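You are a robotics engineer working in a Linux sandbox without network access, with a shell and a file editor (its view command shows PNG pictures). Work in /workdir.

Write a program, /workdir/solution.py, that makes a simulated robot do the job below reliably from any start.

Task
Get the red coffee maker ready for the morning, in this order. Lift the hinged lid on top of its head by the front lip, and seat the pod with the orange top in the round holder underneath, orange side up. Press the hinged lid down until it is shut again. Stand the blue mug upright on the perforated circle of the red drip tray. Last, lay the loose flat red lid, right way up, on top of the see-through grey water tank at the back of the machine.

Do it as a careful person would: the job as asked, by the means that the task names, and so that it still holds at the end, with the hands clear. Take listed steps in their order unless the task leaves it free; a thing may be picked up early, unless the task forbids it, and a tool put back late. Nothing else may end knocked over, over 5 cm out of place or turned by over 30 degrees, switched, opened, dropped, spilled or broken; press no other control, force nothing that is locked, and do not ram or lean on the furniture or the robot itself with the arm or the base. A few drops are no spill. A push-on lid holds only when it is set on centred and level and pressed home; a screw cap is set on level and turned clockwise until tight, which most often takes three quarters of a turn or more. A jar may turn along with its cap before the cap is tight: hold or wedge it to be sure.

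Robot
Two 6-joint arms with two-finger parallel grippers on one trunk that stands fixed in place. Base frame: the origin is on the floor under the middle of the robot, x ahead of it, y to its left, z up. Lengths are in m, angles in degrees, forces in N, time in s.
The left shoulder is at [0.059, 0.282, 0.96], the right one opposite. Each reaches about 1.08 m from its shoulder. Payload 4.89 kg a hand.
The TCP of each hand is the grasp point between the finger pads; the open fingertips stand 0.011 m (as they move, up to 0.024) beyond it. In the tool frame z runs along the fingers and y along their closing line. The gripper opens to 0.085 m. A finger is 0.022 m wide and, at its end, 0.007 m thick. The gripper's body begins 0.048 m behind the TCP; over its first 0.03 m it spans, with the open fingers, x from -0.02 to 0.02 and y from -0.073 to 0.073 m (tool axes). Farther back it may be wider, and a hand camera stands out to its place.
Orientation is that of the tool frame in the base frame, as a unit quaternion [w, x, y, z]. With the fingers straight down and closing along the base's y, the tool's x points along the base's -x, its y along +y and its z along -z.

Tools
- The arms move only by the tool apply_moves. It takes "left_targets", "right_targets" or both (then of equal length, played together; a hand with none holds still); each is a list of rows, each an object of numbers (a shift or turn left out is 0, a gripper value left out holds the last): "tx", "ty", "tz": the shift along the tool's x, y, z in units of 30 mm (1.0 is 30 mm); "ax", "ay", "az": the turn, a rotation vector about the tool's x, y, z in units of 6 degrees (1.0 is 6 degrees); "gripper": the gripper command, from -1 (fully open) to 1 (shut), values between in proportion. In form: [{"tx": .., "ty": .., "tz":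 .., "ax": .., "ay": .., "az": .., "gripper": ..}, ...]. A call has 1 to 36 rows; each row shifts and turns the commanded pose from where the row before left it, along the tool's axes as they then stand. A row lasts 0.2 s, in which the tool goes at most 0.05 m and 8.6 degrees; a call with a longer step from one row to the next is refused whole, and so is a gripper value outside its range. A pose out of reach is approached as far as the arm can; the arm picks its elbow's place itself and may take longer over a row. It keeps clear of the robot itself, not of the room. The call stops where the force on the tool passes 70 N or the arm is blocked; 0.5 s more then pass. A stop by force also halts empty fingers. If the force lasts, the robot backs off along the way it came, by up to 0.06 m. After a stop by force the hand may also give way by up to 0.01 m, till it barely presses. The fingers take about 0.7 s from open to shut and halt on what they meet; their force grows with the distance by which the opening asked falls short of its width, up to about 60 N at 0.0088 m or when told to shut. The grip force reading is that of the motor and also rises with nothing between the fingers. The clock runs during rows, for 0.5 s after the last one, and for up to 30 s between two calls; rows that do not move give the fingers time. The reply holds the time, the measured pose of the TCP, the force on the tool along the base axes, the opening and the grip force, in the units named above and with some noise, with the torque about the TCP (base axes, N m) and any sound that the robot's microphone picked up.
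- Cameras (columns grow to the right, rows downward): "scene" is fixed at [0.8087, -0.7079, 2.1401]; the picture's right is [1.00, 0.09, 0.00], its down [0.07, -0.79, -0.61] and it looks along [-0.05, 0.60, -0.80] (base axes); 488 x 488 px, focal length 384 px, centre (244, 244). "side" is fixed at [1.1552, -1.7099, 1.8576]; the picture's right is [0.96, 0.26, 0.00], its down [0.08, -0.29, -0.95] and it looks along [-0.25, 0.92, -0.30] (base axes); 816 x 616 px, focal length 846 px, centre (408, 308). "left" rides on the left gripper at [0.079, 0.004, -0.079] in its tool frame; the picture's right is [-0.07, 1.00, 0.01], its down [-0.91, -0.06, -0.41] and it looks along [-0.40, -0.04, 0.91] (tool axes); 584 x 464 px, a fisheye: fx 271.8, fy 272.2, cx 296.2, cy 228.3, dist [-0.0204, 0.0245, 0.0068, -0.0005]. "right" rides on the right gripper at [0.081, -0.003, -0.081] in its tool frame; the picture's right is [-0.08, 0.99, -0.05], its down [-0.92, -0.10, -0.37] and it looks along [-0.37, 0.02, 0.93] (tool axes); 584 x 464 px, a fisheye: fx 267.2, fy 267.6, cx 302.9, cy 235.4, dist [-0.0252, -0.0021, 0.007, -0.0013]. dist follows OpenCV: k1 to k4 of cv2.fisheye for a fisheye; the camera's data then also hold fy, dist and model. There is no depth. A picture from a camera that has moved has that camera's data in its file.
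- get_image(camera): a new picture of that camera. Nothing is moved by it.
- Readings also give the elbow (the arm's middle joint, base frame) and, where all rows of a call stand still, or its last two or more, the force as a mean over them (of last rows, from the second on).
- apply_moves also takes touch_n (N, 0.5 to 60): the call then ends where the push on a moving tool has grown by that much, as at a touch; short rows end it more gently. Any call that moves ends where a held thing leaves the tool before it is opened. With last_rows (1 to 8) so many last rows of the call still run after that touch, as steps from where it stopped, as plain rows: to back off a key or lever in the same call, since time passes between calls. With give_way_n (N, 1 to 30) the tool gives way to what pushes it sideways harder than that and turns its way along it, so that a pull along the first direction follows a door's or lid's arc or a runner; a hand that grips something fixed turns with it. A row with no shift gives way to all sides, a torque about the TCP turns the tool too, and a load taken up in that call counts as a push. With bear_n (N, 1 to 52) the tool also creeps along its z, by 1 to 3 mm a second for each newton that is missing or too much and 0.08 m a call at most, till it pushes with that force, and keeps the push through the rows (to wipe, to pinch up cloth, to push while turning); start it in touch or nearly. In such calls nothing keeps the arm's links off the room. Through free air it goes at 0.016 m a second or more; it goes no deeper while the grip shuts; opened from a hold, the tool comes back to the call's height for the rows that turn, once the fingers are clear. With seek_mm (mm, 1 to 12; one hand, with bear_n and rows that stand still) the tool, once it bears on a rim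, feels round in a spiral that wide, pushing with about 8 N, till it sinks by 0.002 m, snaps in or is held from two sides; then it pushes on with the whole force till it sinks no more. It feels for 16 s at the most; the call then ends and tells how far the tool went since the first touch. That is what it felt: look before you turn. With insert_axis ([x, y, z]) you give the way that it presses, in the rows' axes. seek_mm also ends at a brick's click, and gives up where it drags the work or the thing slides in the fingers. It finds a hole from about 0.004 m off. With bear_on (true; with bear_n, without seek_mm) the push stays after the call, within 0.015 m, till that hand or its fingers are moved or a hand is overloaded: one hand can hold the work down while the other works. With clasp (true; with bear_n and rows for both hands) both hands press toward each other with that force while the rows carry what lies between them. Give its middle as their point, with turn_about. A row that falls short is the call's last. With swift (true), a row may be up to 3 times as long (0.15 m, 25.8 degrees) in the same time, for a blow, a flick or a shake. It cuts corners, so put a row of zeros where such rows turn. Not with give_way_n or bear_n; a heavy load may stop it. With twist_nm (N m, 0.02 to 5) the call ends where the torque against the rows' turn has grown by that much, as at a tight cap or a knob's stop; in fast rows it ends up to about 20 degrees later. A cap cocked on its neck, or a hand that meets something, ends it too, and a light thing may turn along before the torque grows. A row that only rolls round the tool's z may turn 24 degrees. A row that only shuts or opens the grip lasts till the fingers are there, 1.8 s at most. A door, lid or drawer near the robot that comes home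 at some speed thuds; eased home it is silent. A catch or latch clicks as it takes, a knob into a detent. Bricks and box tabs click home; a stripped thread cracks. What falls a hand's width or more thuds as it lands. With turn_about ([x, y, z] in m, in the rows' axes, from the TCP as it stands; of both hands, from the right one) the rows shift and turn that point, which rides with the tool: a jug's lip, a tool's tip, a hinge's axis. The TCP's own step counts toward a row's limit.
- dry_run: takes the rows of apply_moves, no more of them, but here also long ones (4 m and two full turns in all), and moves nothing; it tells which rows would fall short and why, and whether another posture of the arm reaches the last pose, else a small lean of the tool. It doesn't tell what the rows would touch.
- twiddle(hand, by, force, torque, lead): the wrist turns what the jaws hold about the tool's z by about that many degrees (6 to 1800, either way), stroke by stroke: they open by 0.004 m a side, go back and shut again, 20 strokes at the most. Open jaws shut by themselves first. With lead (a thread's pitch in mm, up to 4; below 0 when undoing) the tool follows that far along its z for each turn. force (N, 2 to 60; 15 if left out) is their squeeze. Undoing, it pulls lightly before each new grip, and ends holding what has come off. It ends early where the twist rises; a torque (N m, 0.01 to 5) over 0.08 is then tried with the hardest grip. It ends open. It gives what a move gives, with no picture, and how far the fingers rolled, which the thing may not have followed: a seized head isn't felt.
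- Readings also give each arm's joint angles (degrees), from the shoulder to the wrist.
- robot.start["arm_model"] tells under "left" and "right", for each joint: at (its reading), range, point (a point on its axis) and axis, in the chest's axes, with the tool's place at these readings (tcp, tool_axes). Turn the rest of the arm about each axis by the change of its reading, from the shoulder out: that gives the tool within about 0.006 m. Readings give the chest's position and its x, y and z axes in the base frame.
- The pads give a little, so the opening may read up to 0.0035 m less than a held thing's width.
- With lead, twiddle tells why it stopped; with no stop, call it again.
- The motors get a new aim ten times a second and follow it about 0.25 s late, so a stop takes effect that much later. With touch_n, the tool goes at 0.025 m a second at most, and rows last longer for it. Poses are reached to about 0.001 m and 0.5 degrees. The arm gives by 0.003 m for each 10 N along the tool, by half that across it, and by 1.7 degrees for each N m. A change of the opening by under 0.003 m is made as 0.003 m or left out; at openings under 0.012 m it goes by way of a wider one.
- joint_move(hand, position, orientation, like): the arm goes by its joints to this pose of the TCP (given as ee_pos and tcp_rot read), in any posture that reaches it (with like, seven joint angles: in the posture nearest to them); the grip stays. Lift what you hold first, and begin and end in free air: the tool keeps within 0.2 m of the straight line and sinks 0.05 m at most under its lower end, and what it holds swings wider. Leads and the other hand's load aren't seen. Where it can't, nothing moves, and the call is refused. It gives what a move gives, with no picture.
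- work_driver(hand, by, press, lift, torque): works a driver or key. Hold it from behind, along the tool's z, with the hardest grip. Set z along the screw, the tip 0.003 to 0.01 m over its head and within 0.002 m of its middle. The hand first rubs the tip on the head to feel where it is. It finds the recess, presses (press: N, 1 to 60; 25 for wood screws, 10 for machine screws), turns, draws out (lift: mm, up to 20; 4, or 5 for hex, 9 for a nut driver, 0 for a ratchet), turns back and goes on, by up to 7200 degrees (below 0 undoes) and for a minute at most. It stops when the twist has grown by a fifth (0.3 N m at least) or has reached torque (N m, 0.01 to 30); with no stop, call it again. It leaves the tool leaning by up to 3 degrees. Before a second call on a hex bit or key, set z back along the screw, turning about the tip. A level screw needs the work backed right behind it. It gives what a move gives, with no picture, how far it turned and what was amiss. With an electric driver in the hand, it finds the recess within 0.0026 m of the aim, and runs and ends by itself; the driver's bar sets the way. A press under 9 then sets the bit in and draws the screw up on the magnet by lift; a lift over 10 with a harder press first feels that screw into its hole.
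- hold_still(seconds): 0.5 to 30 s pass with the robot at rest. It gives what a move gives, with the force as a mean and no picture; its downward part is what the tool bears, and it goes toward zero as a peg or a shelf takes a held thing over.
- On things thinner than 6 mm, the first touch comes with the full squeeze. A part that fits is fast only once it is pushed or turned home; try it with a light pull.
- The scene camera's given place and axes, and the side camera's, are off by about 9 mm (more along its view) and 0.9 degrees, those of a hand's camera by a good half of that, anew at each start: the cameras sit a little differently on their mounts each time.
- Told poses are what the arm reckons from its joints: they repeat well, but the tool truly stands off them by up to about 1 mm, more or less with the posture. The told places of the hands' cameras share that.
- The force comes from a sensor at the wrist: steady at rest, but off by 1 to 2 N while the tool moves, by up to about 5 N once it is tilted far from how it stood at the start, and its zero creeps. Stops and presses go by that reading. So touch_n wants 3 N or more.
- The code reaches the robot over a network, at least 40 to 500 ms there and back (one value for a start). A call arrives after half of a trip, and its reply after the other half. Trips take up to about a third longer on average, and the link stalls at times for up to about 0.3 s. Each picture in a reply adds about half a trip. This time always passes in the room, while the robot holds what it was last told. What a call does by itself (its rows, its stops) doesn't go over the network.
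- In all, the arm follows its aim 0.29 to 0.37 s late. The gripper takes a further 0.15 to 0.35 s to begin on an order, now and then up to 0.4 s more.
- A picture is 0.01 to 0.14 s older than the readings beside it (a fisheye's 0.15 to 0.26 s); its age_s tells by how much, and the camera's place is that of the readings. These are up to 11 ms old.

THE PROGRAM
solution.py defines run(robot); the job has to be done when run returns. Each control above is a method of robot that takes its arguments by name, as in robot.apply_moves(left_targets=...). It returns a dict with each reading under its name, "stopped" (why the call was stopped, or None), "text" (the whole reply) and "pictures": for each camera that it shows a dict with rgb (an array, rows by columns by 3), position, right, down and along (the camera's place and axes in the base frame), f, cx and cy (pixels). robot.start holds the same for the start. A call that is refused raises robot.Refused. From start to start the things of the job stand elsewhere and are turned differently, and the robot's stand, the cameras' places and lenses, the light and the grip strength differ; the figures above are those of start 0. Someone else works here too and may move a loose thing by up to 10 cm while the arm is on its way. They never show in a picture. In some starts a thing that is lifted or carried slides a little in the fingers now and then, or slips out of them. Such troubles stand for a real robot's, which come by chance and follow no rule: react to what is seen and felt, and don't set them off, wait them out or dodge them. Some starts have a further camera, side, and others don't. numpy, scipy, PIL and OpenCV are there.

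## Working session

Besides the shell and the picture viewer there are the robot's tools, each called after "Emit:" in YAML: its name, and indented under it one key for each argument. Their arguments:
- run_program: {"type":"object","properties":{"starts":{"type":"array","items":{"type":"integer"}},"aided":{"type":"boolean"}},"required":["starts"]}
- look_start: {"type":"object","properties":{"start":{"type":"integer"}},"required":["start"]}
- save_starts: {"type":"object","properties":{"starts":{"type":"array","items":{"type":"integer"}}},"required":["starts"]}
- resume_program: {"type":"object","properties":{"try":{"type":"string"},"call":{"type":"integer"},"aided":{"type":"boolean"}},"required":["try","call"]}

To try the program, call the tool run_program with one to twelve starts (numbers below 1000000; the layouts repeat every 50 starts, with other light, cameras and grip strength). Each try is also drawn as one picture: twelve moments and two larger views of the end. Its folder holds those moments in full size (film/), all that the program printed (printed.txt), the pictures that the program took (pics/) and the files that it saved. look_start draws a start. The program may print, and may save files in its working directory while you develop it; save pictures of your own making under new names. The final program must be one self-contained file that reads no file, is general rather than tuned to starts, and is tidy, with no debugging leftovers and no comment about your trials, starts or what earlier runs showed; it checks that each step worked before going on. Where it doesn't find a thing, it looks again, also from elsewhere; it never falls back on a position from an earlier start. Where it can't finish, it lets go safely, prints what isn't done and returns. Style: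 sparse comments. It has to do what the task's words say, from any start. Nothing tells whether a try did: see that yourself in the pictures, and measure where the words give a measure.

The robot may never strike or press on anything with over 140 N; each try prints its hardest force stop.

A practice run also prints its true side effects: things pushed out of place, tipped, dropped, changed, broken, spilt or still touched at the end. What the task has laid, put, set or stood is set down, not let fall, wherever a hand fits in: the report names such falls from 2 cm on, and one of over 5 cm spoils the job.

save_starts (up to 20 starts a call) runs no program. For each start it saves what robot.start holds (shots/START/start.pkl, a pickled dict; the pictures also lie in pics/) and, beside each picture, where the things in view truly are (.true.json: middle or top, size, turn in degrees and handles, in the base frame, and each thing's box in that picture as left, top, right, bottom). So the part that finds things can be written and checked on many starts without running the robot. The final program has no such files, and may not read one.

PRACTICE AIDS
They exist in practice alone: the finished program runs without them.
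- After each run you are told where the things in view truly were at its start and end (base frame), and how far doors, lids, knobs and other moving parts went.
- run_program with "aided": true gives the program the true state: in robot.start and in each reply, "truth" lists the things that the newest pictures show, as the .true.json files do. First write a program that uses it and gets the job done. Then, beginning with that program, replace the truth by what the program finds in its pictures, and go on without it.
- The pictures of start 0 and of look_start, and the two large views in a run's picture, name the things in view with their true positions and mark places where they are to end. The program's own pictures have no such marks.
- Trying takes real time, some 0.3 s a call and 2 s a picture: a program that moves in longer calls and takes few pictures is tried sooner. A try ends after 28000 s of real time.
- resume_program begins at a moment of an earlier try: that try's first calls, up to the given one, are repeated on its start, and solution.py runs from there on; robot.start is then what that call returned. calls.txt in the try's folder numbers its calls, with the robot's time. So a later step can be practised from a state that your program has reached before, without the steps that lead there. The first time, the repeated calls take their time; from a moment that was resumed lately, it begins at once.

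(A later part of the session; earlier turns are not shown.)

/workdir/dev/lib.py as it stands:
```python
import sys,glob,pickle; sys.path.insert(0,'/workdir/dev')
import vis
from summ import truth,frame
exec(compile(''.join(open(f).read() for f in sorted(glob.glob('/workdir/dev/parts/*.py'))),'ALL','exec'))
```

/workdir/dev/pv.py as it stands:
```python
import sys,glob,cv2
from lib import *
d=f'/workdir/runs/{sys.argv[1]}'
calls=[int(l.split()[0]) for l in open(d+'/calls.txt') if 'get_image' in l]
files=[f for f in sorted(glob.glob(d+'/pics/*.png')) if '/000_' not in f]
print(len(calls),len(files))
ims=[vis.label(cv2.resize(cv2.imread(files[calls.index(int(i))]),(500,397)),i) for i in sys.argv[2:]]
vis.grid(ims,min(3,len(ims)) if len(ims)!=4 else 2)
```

View /workdir/runs/045_start1040/film.png

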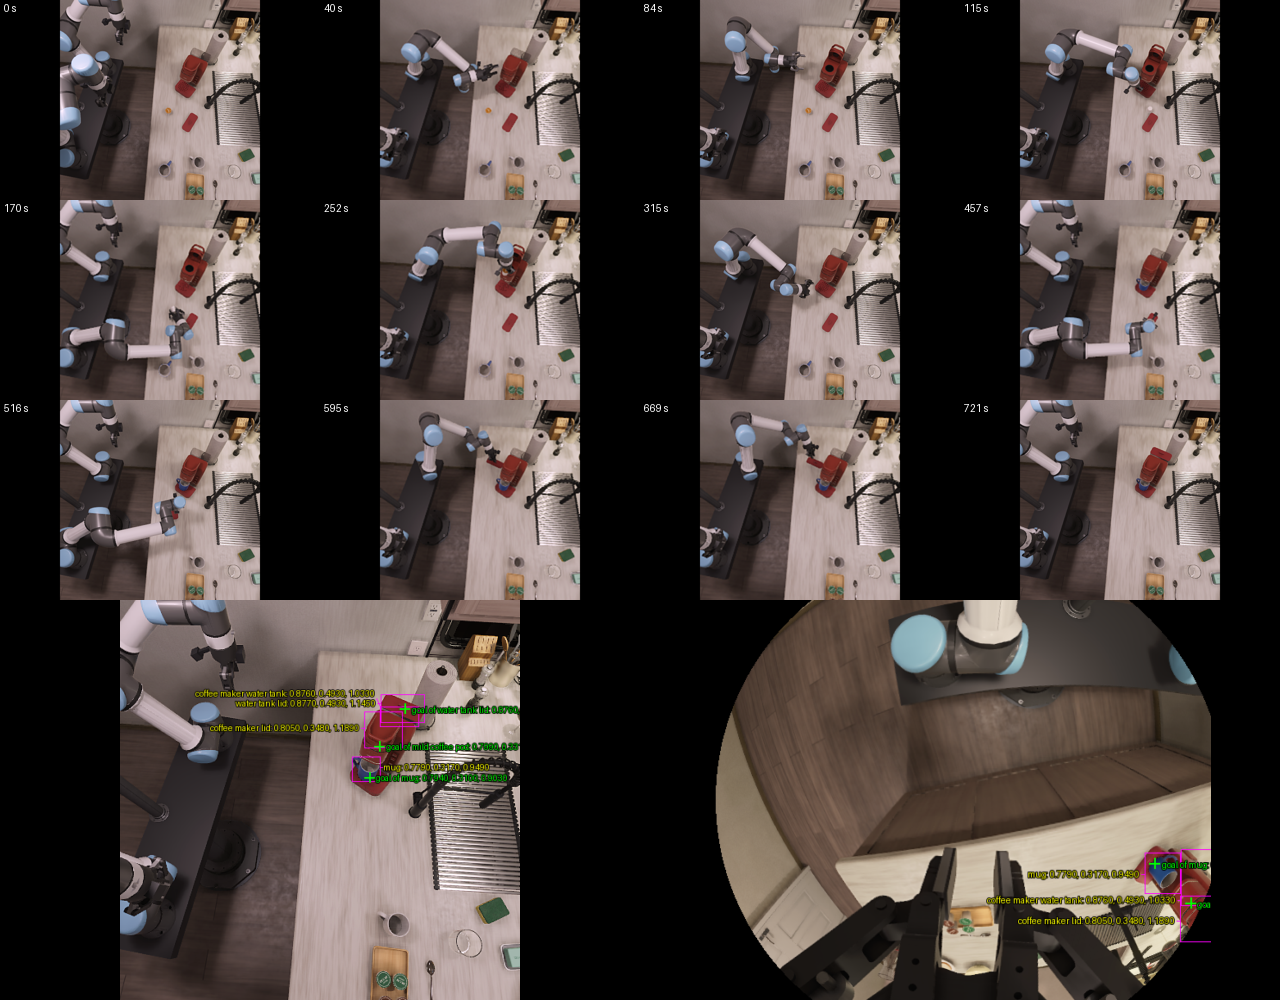

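View /workdir/runs/045_start1045/film.png

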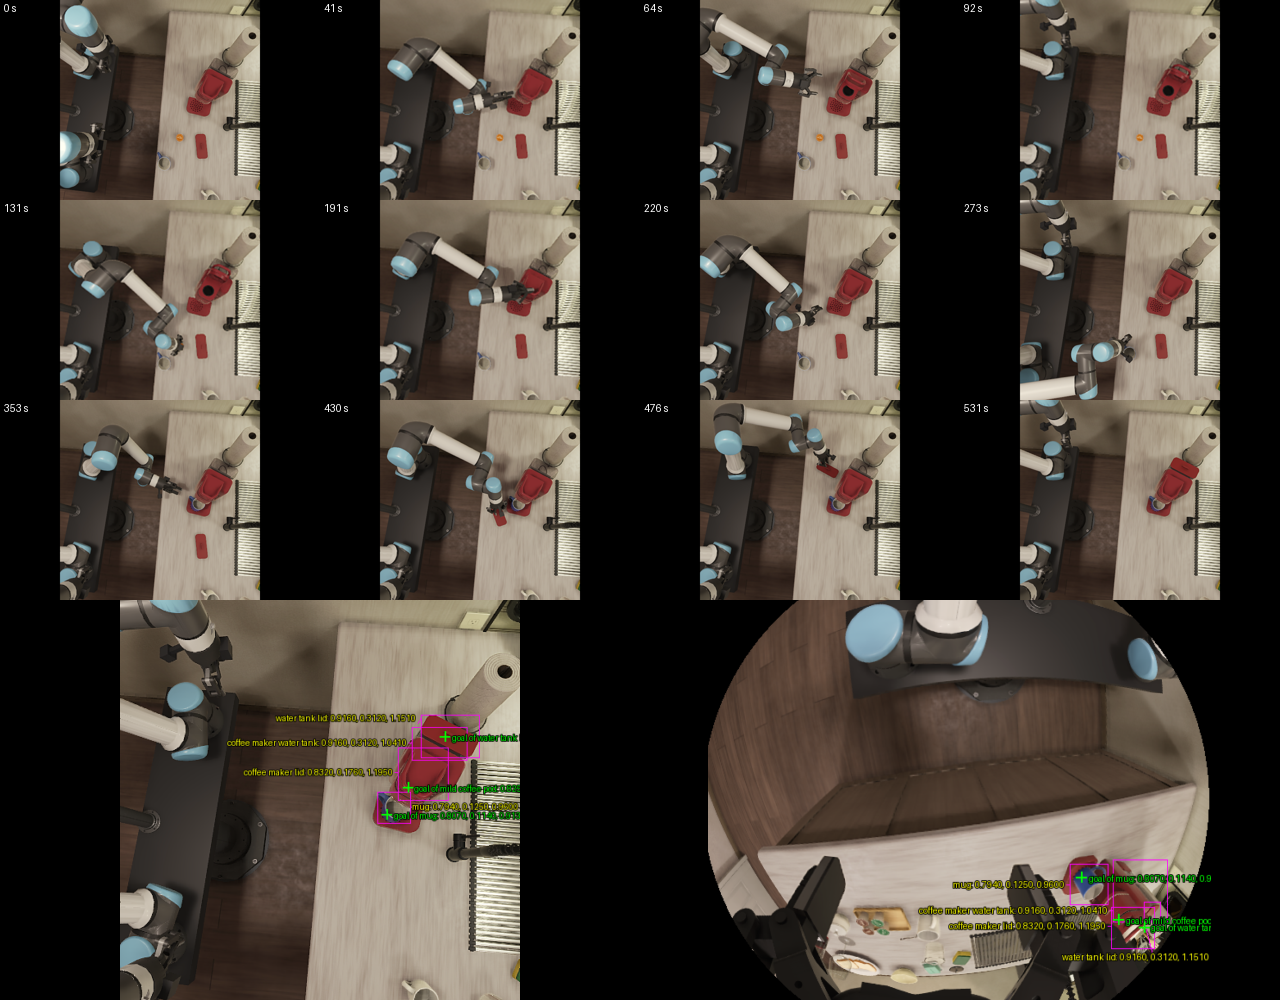

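```bash
cd /workdir; awk '{printf "%s:%s:%s ", $1,$2,($4=="get_image"?"IMG":($4=="apply_moves"?"m":$4))} END{print ""}' runs/045_start1040/calls.txt; echo;  awk '{printf "%s:%s:%s ", $1,$2,($4=="get_image"?"IMG":($4=="apply_moves"?"m":$4))} END{print ""}' runs/045_start1045/calls.txt; grep -v -E 'apply_moves$|get_image$|dry_run$|hold_still$' runs/045_start10*/calls.txt | head -30
```

```text
1:0.1:IMG 2:0.3:IMG 3:1.8:IMG 4:5.6:m 5:8.4:m 6:8.5:IMG 7:13.9:m 8:14.0:IMG 9:21.2:m 10:21.3:IMG 11:25.2:m 12:25.3:IMG 13:32.4:m 14:32.5:IMG 15:40.1:m 16:43.2:m 17:47.6:m 18:52.7:m 19:57.9:m 20:60.2:m 21:62.2:m 22:62.3:IMG 23:62.5:IMG 24:67.7:m 25:70.6:m 26:73.2:m 27:77.7:m 28:80.0:m 29:83.7:m 30:83.8:IMG 31:84.0:IMG 32:84.2:IMG 33:87.2:m 34:87.3:IMG 35:91.8:m 36:91.9:IMG 37:95.9:m 38:96.0:IMG 39:98.7:m 40:98.8:IMG 41:100.6:m 42:100.7:IMG 43:102.9:m 44:103.0:IMG 45:105.1:m 46:105.2:IMG 47:108.3:m 48:110.4:m 49:110.5:IMG 50:112.4:m 51:114.9:m 52:115.0:IMG 53:118.1:m 54:118.2:IMG 55:123.8:m 56:123.9:IMG 57:127.1:m 58:127.2:IMG 59:130.2:m 60:130.3:IMG 61:138.0:m 62:143.5:m 63:143.6:IMG 64:147.4:m 65:147.5:IMG 66:150.0:m 67:150.1:IMG 68:151.9:m 69:152.0:IMG 70:154.9:m 71:155.0:IMG 72:157.8:m 73:157.9:IMG 74:160.2:m 75:162.3:m 76:162.4:IMG 77:163.9:m 78:165.8:m 79:169.7:m 80:171.4:m 81:173.8:m 82:173.9:IMG 83:179.0:m 84:182.9:m 85:183.0:IMG 86:187.2:m 87:187.3:IMG 88:190.0:m 89:190.1:IMG 90:193.1:m 91:193.2:IMG 92:196.9:m 93:197.0:IMG 94:201.0:m 95:201.1:IMG 96:202.9:m 97:203.0:IMG 98:204.9:m 99:205.0:IMG 100:207.4:m 101:207.5:IMG 102:210.0:m 103:210.1:IMG 104:212.3:m 105:214.3:m 106:214.4:IMG 107:215.8:m 108:217.8:m 109:220.9:m 110:222.8:m 111:225.2:m 112:225.3:IMG 113:229.4:m 114:229.5:IMG 115:233.9:m 116:234.0:IMG 117:238.0:m 118:238.1:IMG 119:240.2:m 120:240.3:IMG 121:242.1:m 122:242.2:IMG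 123:244.8:m 124:244.9:IMG 125:247.3:m 126:247.4:IMG 127:249.9:m 128:250.0:IMG 129:252.0:m 130:252.1:IMG 131:254.0:m 132:256.7:m 133:256.8:IMG 134:258.3:m 135:261.4:m 136:264.9:m 137:266.9:m 138:269.4:m 139:269.5:IMG 140:272.8:m 141:272.9:IMG 142:276.8:m 143:279.8:m 144:282.5:m 145:290.4:m 146:292.8:m 147:294.1:m 148:295.5:m 149:296.8:m 150:298.2:m 151:299.5:m 152:300.9:m 153:302.2:m 154:304.1:m 155:306.9:m 156:309.4:m 157:309.6:IMG 158:309.7:IMG 159:312.2:m 160:312.4:IMG 161:314.8:m 162:314.9:IMG 163:315.1:IMG 164:315.4:IMG 165:319.4:m 166:322.8:m 167:322.9:IMG 168:325.6:m 169:325.7:IMG 170:328.9:m 171:329.0:IMG 172:329.2:IMG 173:347.6:m 174:347.7:IMG 175:351.7:m 176:351.8:IMG 177:354.1:m 178:354.1:IMG 179:356.0:m 180:356.1:IMG 181:358.4:m 182:358.5:IMG 183:360.8:m 184:360.9:IMG 185:363.2:m 186:363.3:IMG 187:369.0:m 188:369.1:IMG 189:370.6:m 190:372.5:m 191:375.8:m 192:377.5:m 193:380.1:m 194:380.2:IMG 195:384.9:m 196:388.4:m 197:388.5:IMG 198:391.2:m 199:391.3:IMG 200:395.0:m 201:395.1:IMG 202:395.3:IMG 203:400.1:m 204:400.2:IMG 205:404.0:m 206:404.1:IMG 207:406.4:m 208:406.5:IMG 209:408.3:m 210:408.4:IMG 211:411.1:m 212:411.2:IMG 213:417.7:m 214:417.8:IMG 215:419.3:m 216:420.8:m 217:424.1:m 218:425.8:m 219:428.1:m 220:428.2:IMG 221:432.1:m 222:432.2:IMG 223:432.4:IMG 224:435.7:m 225:436.0:IMG 226:445.2:m 227:450.4:m 228:450.5:IMG 229:454.3:m 230:454.4:IMG 231:456.7:m 232:456.8:IMG 233:458.6:m 234:458.7:IMG 235:460.9:m 236:462.9:m 237:463.0:IMG 238:464.8:m 239:467.2:m 240:467.3:IMG 241:472.4:m 242:476.7:m 243:476.8:IMG 244:485.9:m 245:491.1:m 246:491.2:IMG 247:495.2:m 248:495.3:IMG 249:497.7:m 250:497.8:IMG 251:499.6:m 252:499.7:IMG 253:501.6:m 254:504.7:m 255:504.8:IMG 256:506.3:m 257:508.2:m 258:511.1:m 259:513.0:m 260:515.4:m 261:515.5:IMG 262:520.6:m 263:524.5:m 264:524.6:IMG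 265:530.3:m 266:530.4:IMG 267:534.2:m 268:534.3:IMG 269:536.3:m 270:536.4:IMG 271:538.3:m 272:538.4:IMG 273:541.5:m 274:541.6:IMG 275:544.3:m 276:544.4:IMG 277:546.8:m 278:546.9:IMG 279:548.8:m 280:552.0:m 281:552.1:IMG 282:553.5:m 283:555.5:m 284:558.1:m 285:559.8:m 286:562.4:m 287:562.5:IMG 288:565.4:m 289:565.5:IMG 290:568.5:m 291:568.6:IMG 292:572.5:m 293:572.5:IMG 294:574.8:m 295:574.9:IMG 296:576.7:m 297:576.8:IMG 298:579.7:m 299:579.8:IMG 300:582.2:m 301:582.3:IMG 302:583.9:m 303:584.0:IMG 304:586.4:m 305:586.5:IMG 306:588.4:m 307:588.5:IMG 308:590.0:m 309:591.9:m 310:594.8:m 311:596.9:m 312:599.4:m 313:599.5:IMG 314:602.2:m 315:602.3:IMG 316:605.2:m 317:605.3:IMG 318:609.1:m 319:609.2:IMG 320:611.2:m 321:611.3:IMG 322:613.2:m 323:613.3:IMG 324:615.0:m 325:615.0:IMG 326:617.5:m 327:617.6:IMG 328:619.1:m 329:619.2:IMG 330:621.7:m 331:621.8:IMG 332:623.3:m 333:623.4:IMG 334:624.8:m 335:626.8:m 336:629.5:m 337:631.2:m 338:633.8:m 339:633.9:IMG 340:636.6:m 341:636.7:IMG 342:639.5:m 343:639.6:IMG 344:643.7:m 345:643.8:IMG 346:646.0:m 347:646.1:IMG 348:647.9:m 349:648.0:IMG 350:649.7:m 351:649.8:IMG 352:652.3:m 353:652.4:IMG 354:653.9:m 355:654.0:IMG 356:656.5:m 357:656.6:IMG 358:658.3:m 359:658.4:IMG 360:659.8:m 361:661.8:m 362:664.5:m 363:666.2:m 364:668.6:m 365:668.7:IMG 366:671.4:m 367:671.5:IMG 368:674.3:m 369:674.4:IMG 370:678.5:m 371:678.6:IMG 372:680.8:m 373:680.9:IMG 374:682.8:m 375:682.9:IMG 376:684.5:m 377:684.6:IMG 378:687.1:m 379:687.2:IMG 380:689.5:m 381:689.6:IMG 382:691.8:m 383:691.9:IMG 384:694.0:m 385:697.1:m 386:697.2:IMG 387:698.7:m 388:700.6:m 389:703.8:m 390:705.5:m 391:707.9:m 392:708.0:IMG 393:714.1:m 394:714.2:IMG 395:716.7:m 396:716.8:IMG 397:720.9:m 

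1:0.1:IMG 2:0.5:IMG 3:2.2:IMG 4:5.7:m 5:9.1:m 6:9.5:IMG 7:14.3:m 8:14.7:IMG 9:21.4:m 10:21.6:IMG 11:26.0:m 12:26.2:IMG 13:32.9:m 14:33.1:IMG 15:41.1:m 16:44.1:m 17:48.5:m 18:53.7:m 19:58.9:m 20:61.4:m 21:63.4:m 22:63.6:IMG 23:63.9:IMG 24:69.2:m 25:72.4:m 26:75.2:m 27:79.8:m 28:82.2:m 29:85.0:m 30:85.3:IMG 31:85.6:IMG 32:86.2:IMG 33:91.9:m 34:95.5:m 35:95.7:IMG 36:100.0:m 37:105.0:m 38:105.3:IMG 39:105.6:IMG 40:110.8:m 41:114.4:m 42:114.6:IMG 43:118.8:m 44:124.0:m 45:124.3:IMG 46:128.4:m 47:128.6:IMG 48:130.6:m 49:130.8:IMG 50:132.7:m 51:132.9:IMG 52:135.8:m 53:136.1:IMG 54:138.6:m 55:138.8:IMG 56:141.2:m 57:141.4:IMG 58:143.7:m 59:143.9:IMG 60:146.5:m 61:146.7:IMG 62:149.3:m 63:149.5:IMG 64:151.7:m 65:151.9:IMG 66:154.0:m 67:157.2:m 68:157.4:IMG 69:159.0:m 70:162.2:m 71:165.9:m 72:167.7:m 73:170.1:m 74:170.3:IMG 75:173.2:m 76:173.4:IMG 77:177.4:m 78:180.4:m 79:183.2:m 80:191.2:m 81:193.4:m 82:194.8:m 83:196.3:m 84:197.7:m 85:199.1:m 86:200.5:m 87:201.9:m 88:203.3:m 89:204.7:m 90:206.1:m 91:208.3:m 92:211.1:m 93:213.8:m 94:214.0:IMG 95:214.4:IMG 96:217.1:m 97:217.3:IMG 98:219.8:m 99:220.1:IMG 100:220.4:IMG 101:220.8:IMG 102:225.4:m 103:228.6:m 104:228.8:IMG 105:232.0:m 106:232.2:IMG 107:235.6:m 108:235.8:IMG 109:236.2:IMG 110:243.6:m 111:243.8:IMG 112:247.9:m 113:248.2:IMG 114:250.6:m 115:250.8:IMG 116:252.8:m 117:253.0:IMG 118:255.3:m 119:257.1:m 120:257.3:IMG 121:259.5:m 122:262.2:m 123:262.4:IMG 124:265.6:m 125:265.8:IMG 126:268.8:m 127:269.0:IMG 128:272.8:m 129:272.9:IMG 130:273.3:IMG 131:276.9:m 132:277.1:IMG 133:281.0:m 134:281.2:IMG 135:283.5:m 136:283.8:IMG 137:285.7:m 138:285.9:IMG 139:288.0:m 140:289.8:m 141:290.0:IMG 142:292.2:m 143:294.9:m 144:295.1:IMG 145:298.3:m 146:298.6:IMG 147:301.6:m 148:301.8:IMG 149:305.6:m 150:305.8:IMG 151:306.2:IMG 152:312.9:m 153:318.2:m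 154:318.4:IMG 155:322.6:m 156:322.8:IMG 157:324.9:m 158:325.1:IMG 159:327.1:m 160:327.2:IMG 161:330.3:m 162:330.5:IMG 163:337.8:m 164:338.0:IMG 165:339.6:m 166:341.4:m 167:344.1:m 168:345.9:m 169:348.6:m 170:348.8:IMG 171:352.8:m 172:353.0:IMG 173:353.3:IMG 174:358.9:m 175:363.1:m 176:363.3:IMG 177:370.9:m 178:371.4:IMG 179:375.5:m 180:375.7:IMG 181:377.9:m 182:378.1:IMG 183:380.0:m 184:380.2:IMG 185:382.6:m 186:385.8:m 187:386.0:IMG 188:387.6:m 189:389.2:m 190:392.6:m 191:394.5:m 192:397.1:m 193:397.3:IMG 194:400.6:m 195:400.8:IMG 196:405.5:m 197:410.9:m 198:411.1:IMG 199:415.1:m 200:415.3:IMG 201:417.6:m 202:417.9:IMG 203:419.8:m 204:420.0:IMG 205:422.8:m 206:424.9:m 207:425.1:IMG 208:427.3:m 209:429.9:m 210:430.1:IMG 211:433.1:m 212:433.3:IMG 213:436.8:m 214:437.0:IMG 215:440.9:m 216:441.2:IMG 217:443.6:m 218:443.8:IMG 219:445.7:m 220:445.9:IMG 221:448.9:m 222:449.1:IMG 223:451.7:m 224:451.9:IMG 225:454.5:m 226:454.7:IMG 227:457.3:m 228:457.5:IMG 229:459.1:m 230:459.4:IMG 231:461.9:m 232:462.1:IMG 233:463.7:m 234:463.9:IMG 235:465.5:m 236:467.5:m 237:471.0:m 238:472.8:m 239:475.4:m 240:475.7:IMG 241:478.7:m 242:478.9:IMG 243:482.0:m 244:482.3:IMG 245:486.4:m 246:486.7:IMG 247:488.8:m 248:489.0:IMG 249:490.9:m 250:491.2:IMG 251:492.9:m 252:493.1:IMG 253:495.7:m 254:495.9:IMG 255:498.3:m 256:498.5:IMG 257:500.9:m 258:501.1:IMG 259:503.0:m 260:506.0:m 261:506.3:IMG 262:507.9:m 263:509.9:m 264:513.1:m 265:515.1:m 266:517.8:m 267:518.0:IMG 268:522.9:m 269:523.1:IMG 270:525.7:m 271:525.9:IMG 272:531.4:m 
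```

```bash
cd /workdir/dev; sed -n 1,40p vis.py 2>/dev/null | grep -n "imwrite\|def "; python3 pv.py 045_start1040 49 52 54 63 76 82 106 112 133
```

```text
3:def camT(p):
5:def proj(p,P,T=None):
13:def crop(p,target,half,n=480,up=(0,0,1),T=None):
19:    def to(Q):
22:def grid(ims,w,name='/workdir/dev/m1.png'):
25:    cv2.imwrite(name,np.vstack([np.hstack(ims[i:i+w]) for i in range(0,len(ims),w)]))
26:def label(im,t): cv2.putText(im,str(t),(4,18),0,0.6,(0,255,255),2); return im
160 160
```

View /workdir/dev/m1.png

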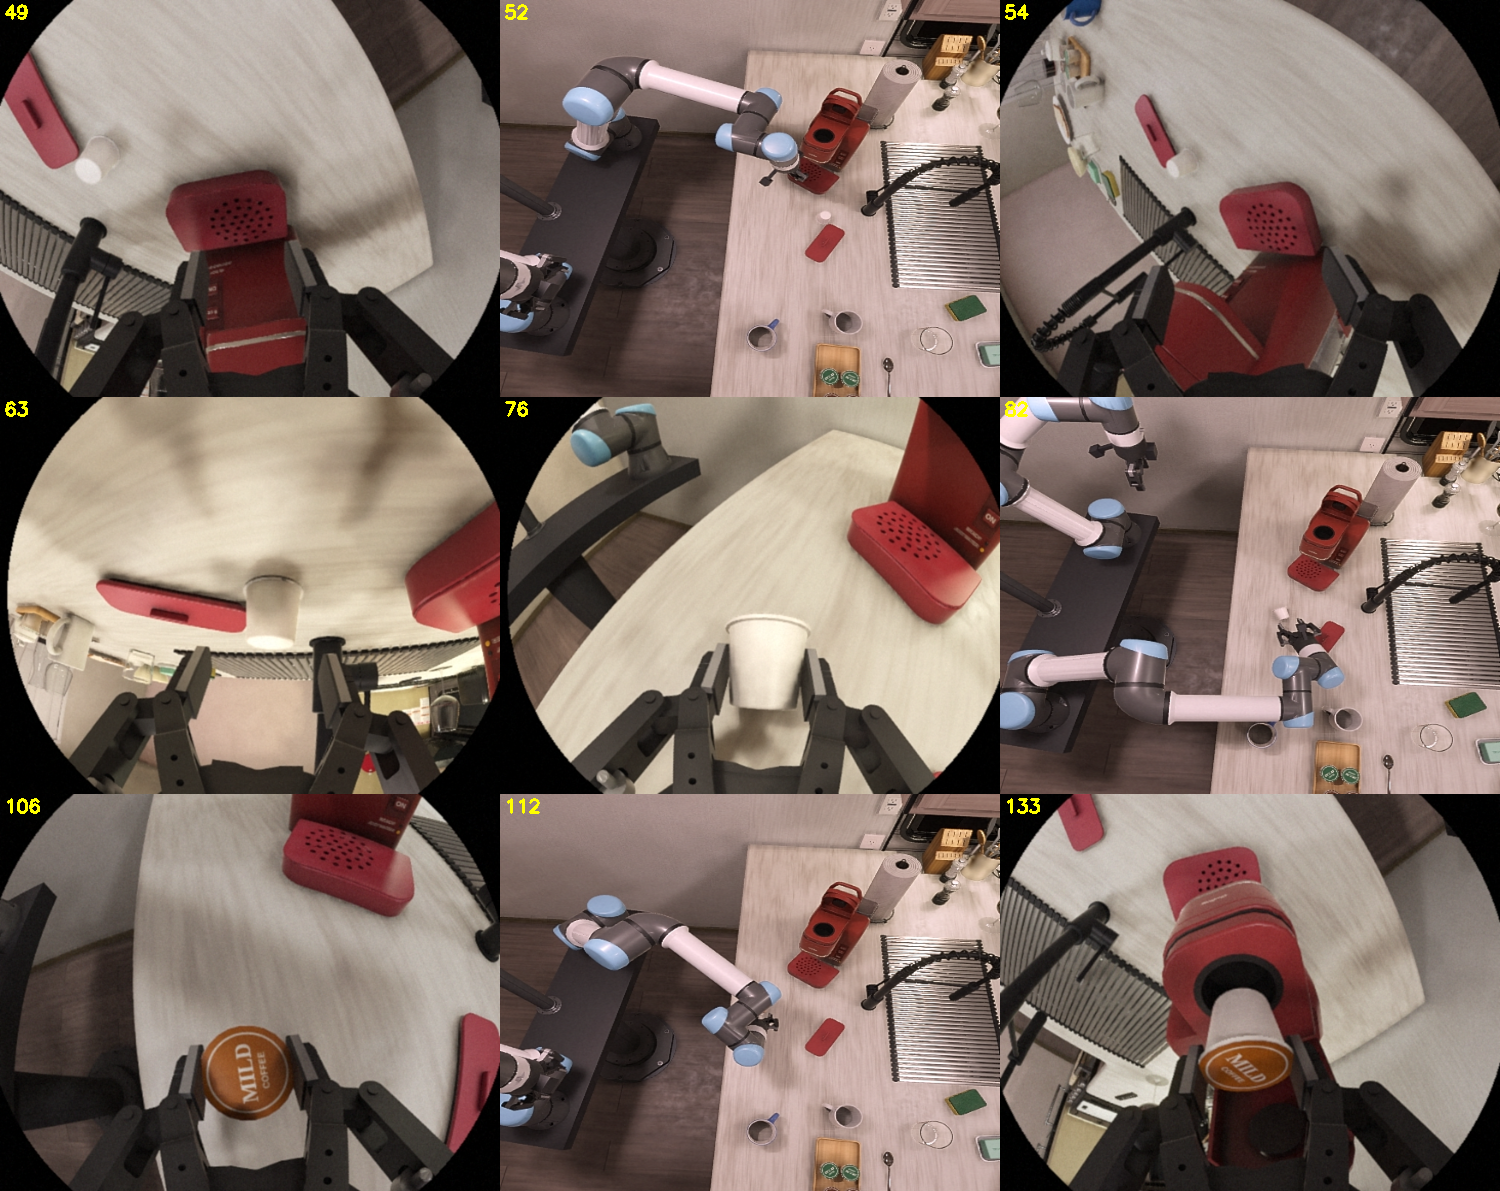

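```bash
cd /workdir/dev; python3 pv.py 045_start1040 188 237 240 243 255 281 313 315 339 341 367 394; cp m1.png m2.png; python3 pv.py 045_start1045 120 123 141 144 164 187 240 242 269
```

```text
160 160
110 110
```

View /workdir/dev/m2.png

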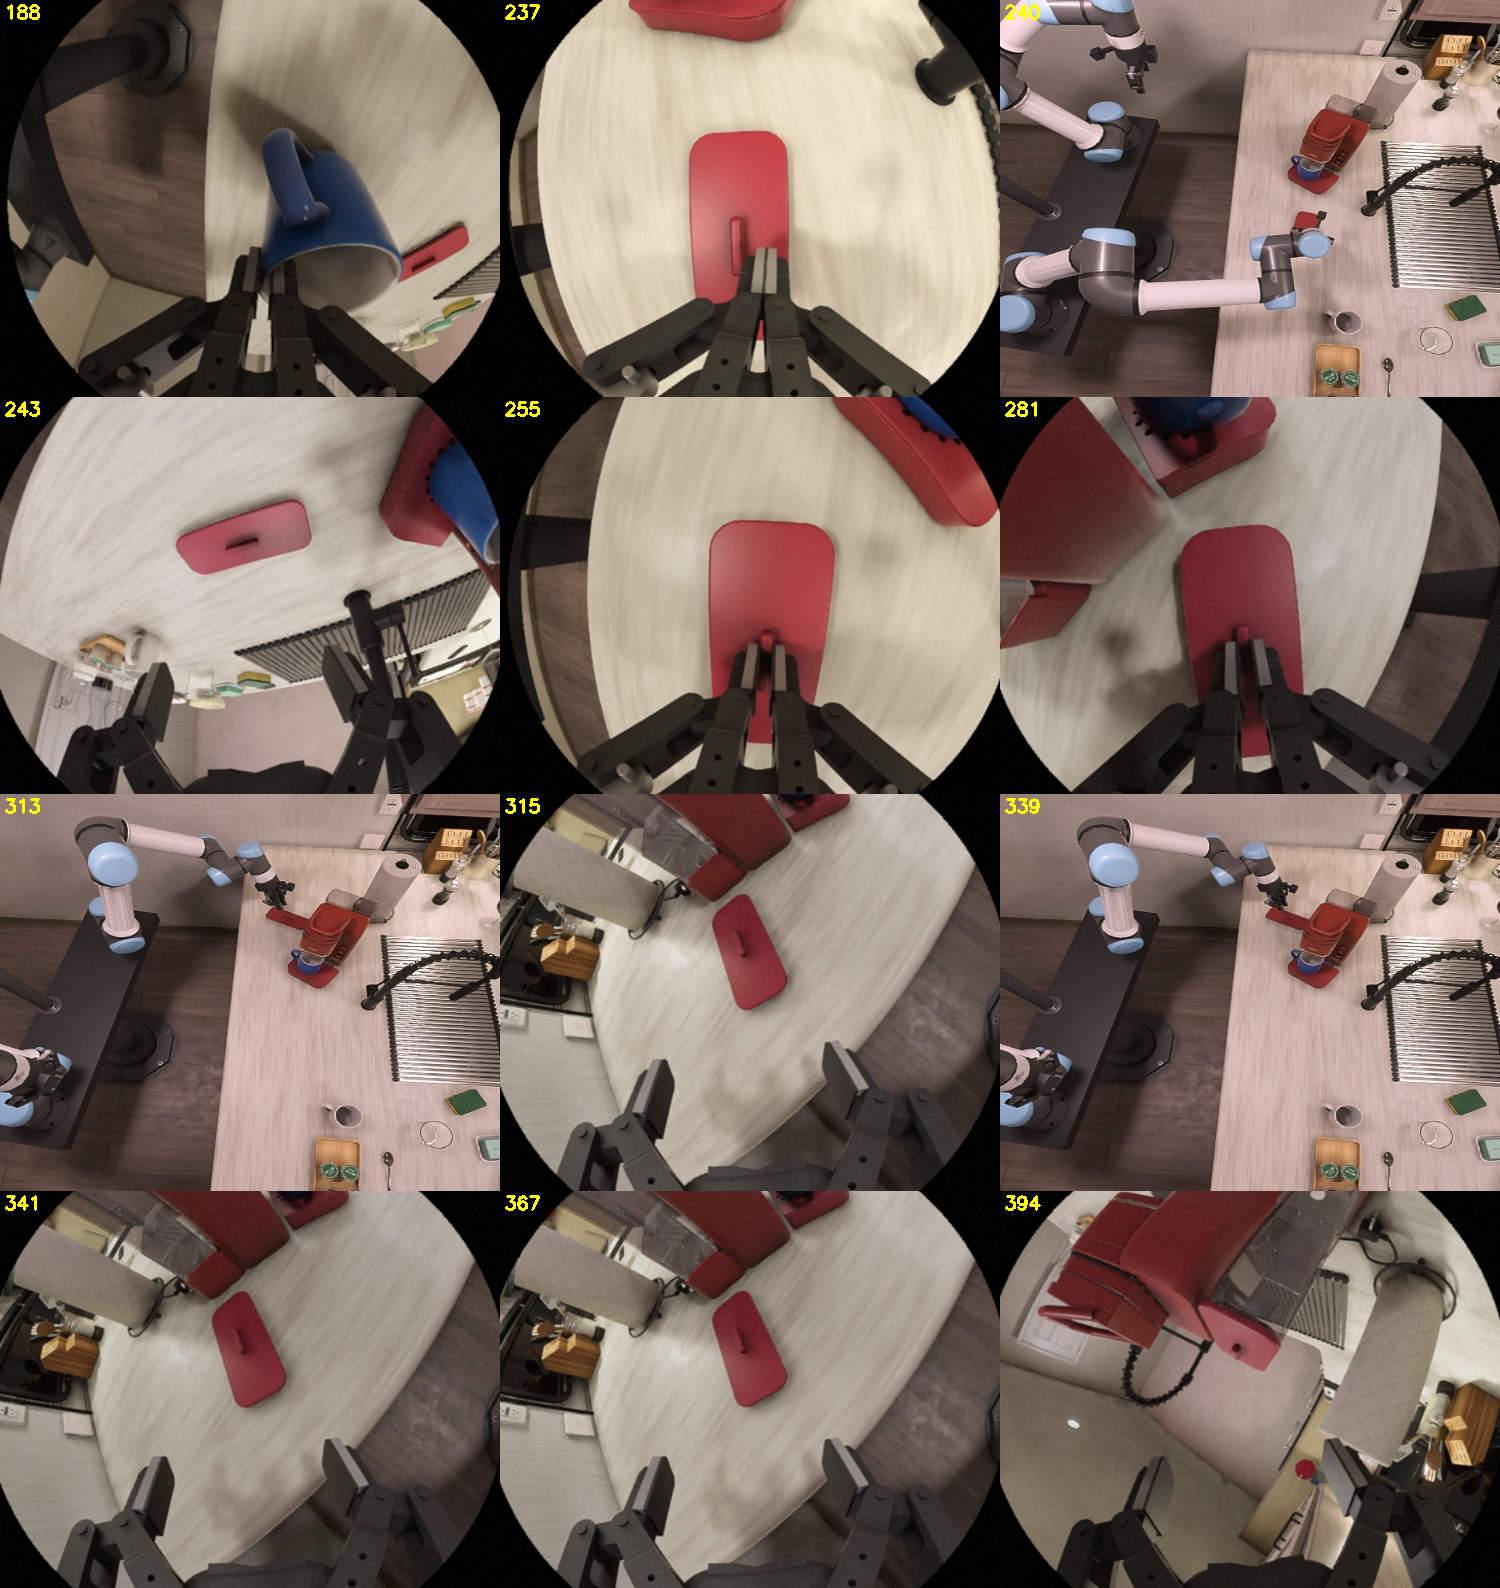

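View /workdir/dev/m1.png

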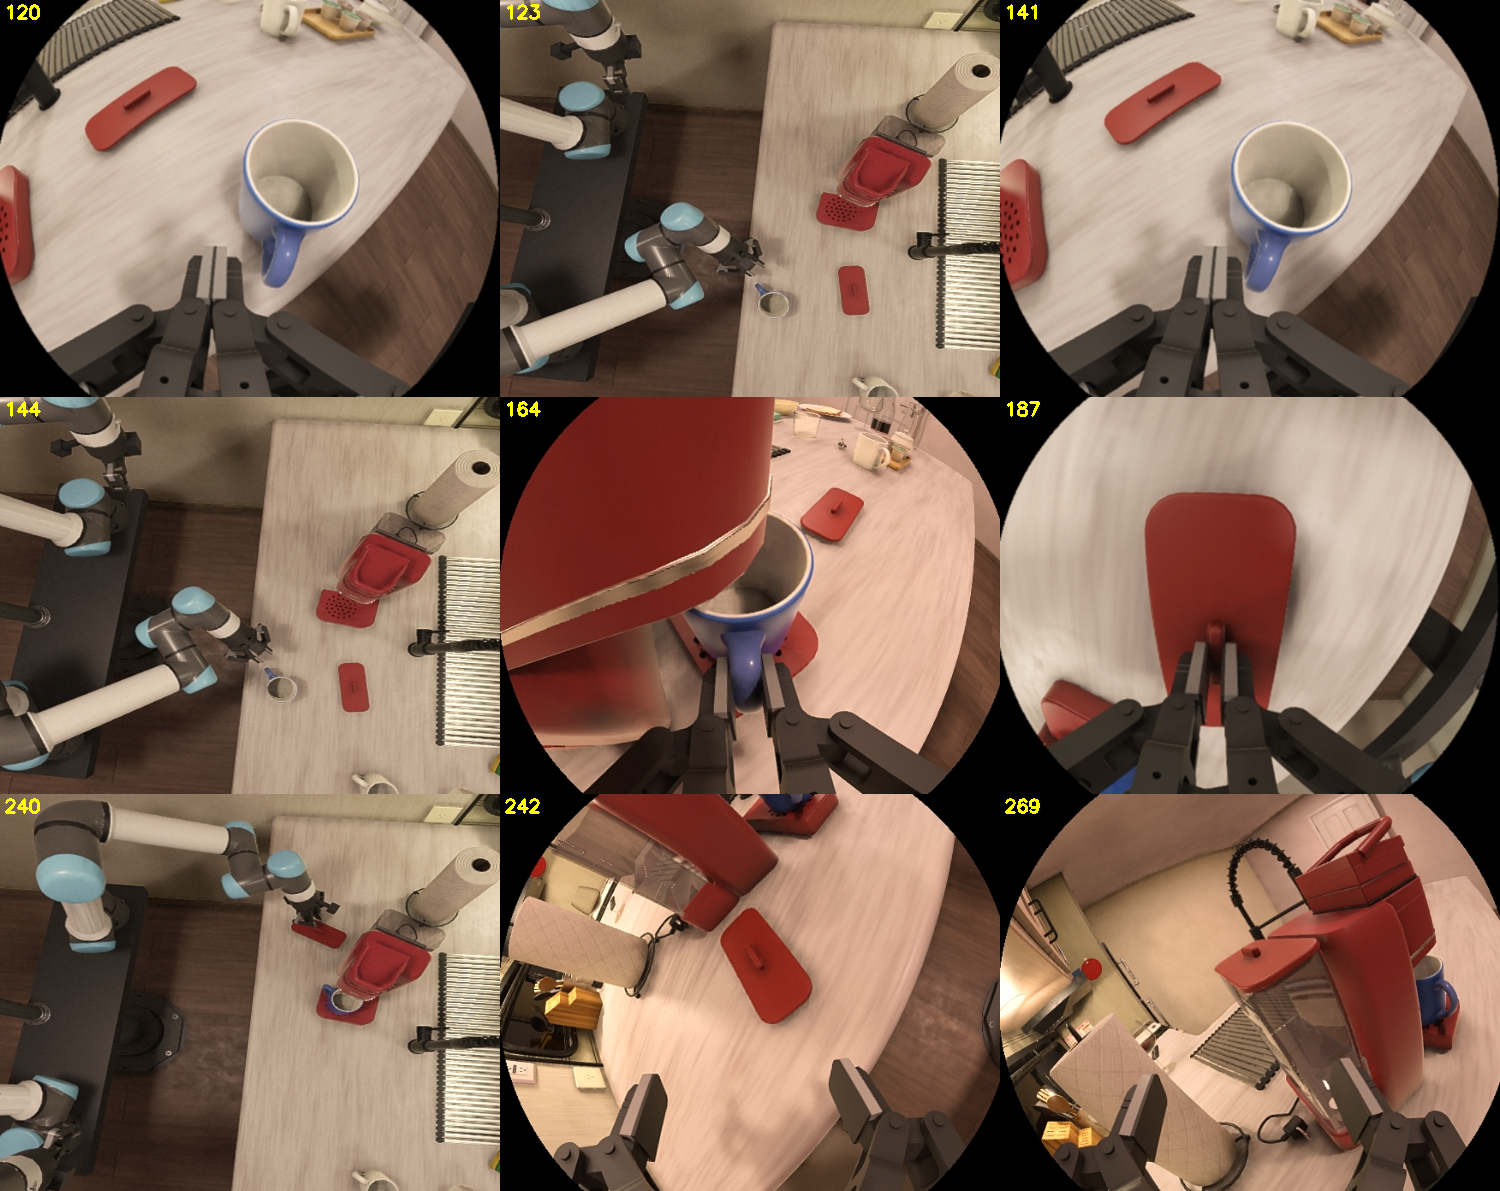

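```bash
cd /workdir/dev; ls parts; grep -n "def " parts/*tank* parts/*cover* 2>/dev/null; wc -l parts/*
```

```text
00_head.py
10_kin.py
20_arm.py
30_vision.py
40_things.py
50_find.py
60_job.py
70_carry.py
   98 parts/00_head.py
  187 parts/10_kin.py
  108 parts/20_arm.py
  319 parts/30_vision.py
  280 parts/40_things.py
  213 parts/50_find.py
  362 parts/60_job.py
  407 parts/70_carry.py
 1974 total
```

```bash
cd /workdir/dev; python3 pv.py 045_start1040 297 299 301 303 305 307 323 325 327 329 331 333
```

```text
160 160
```

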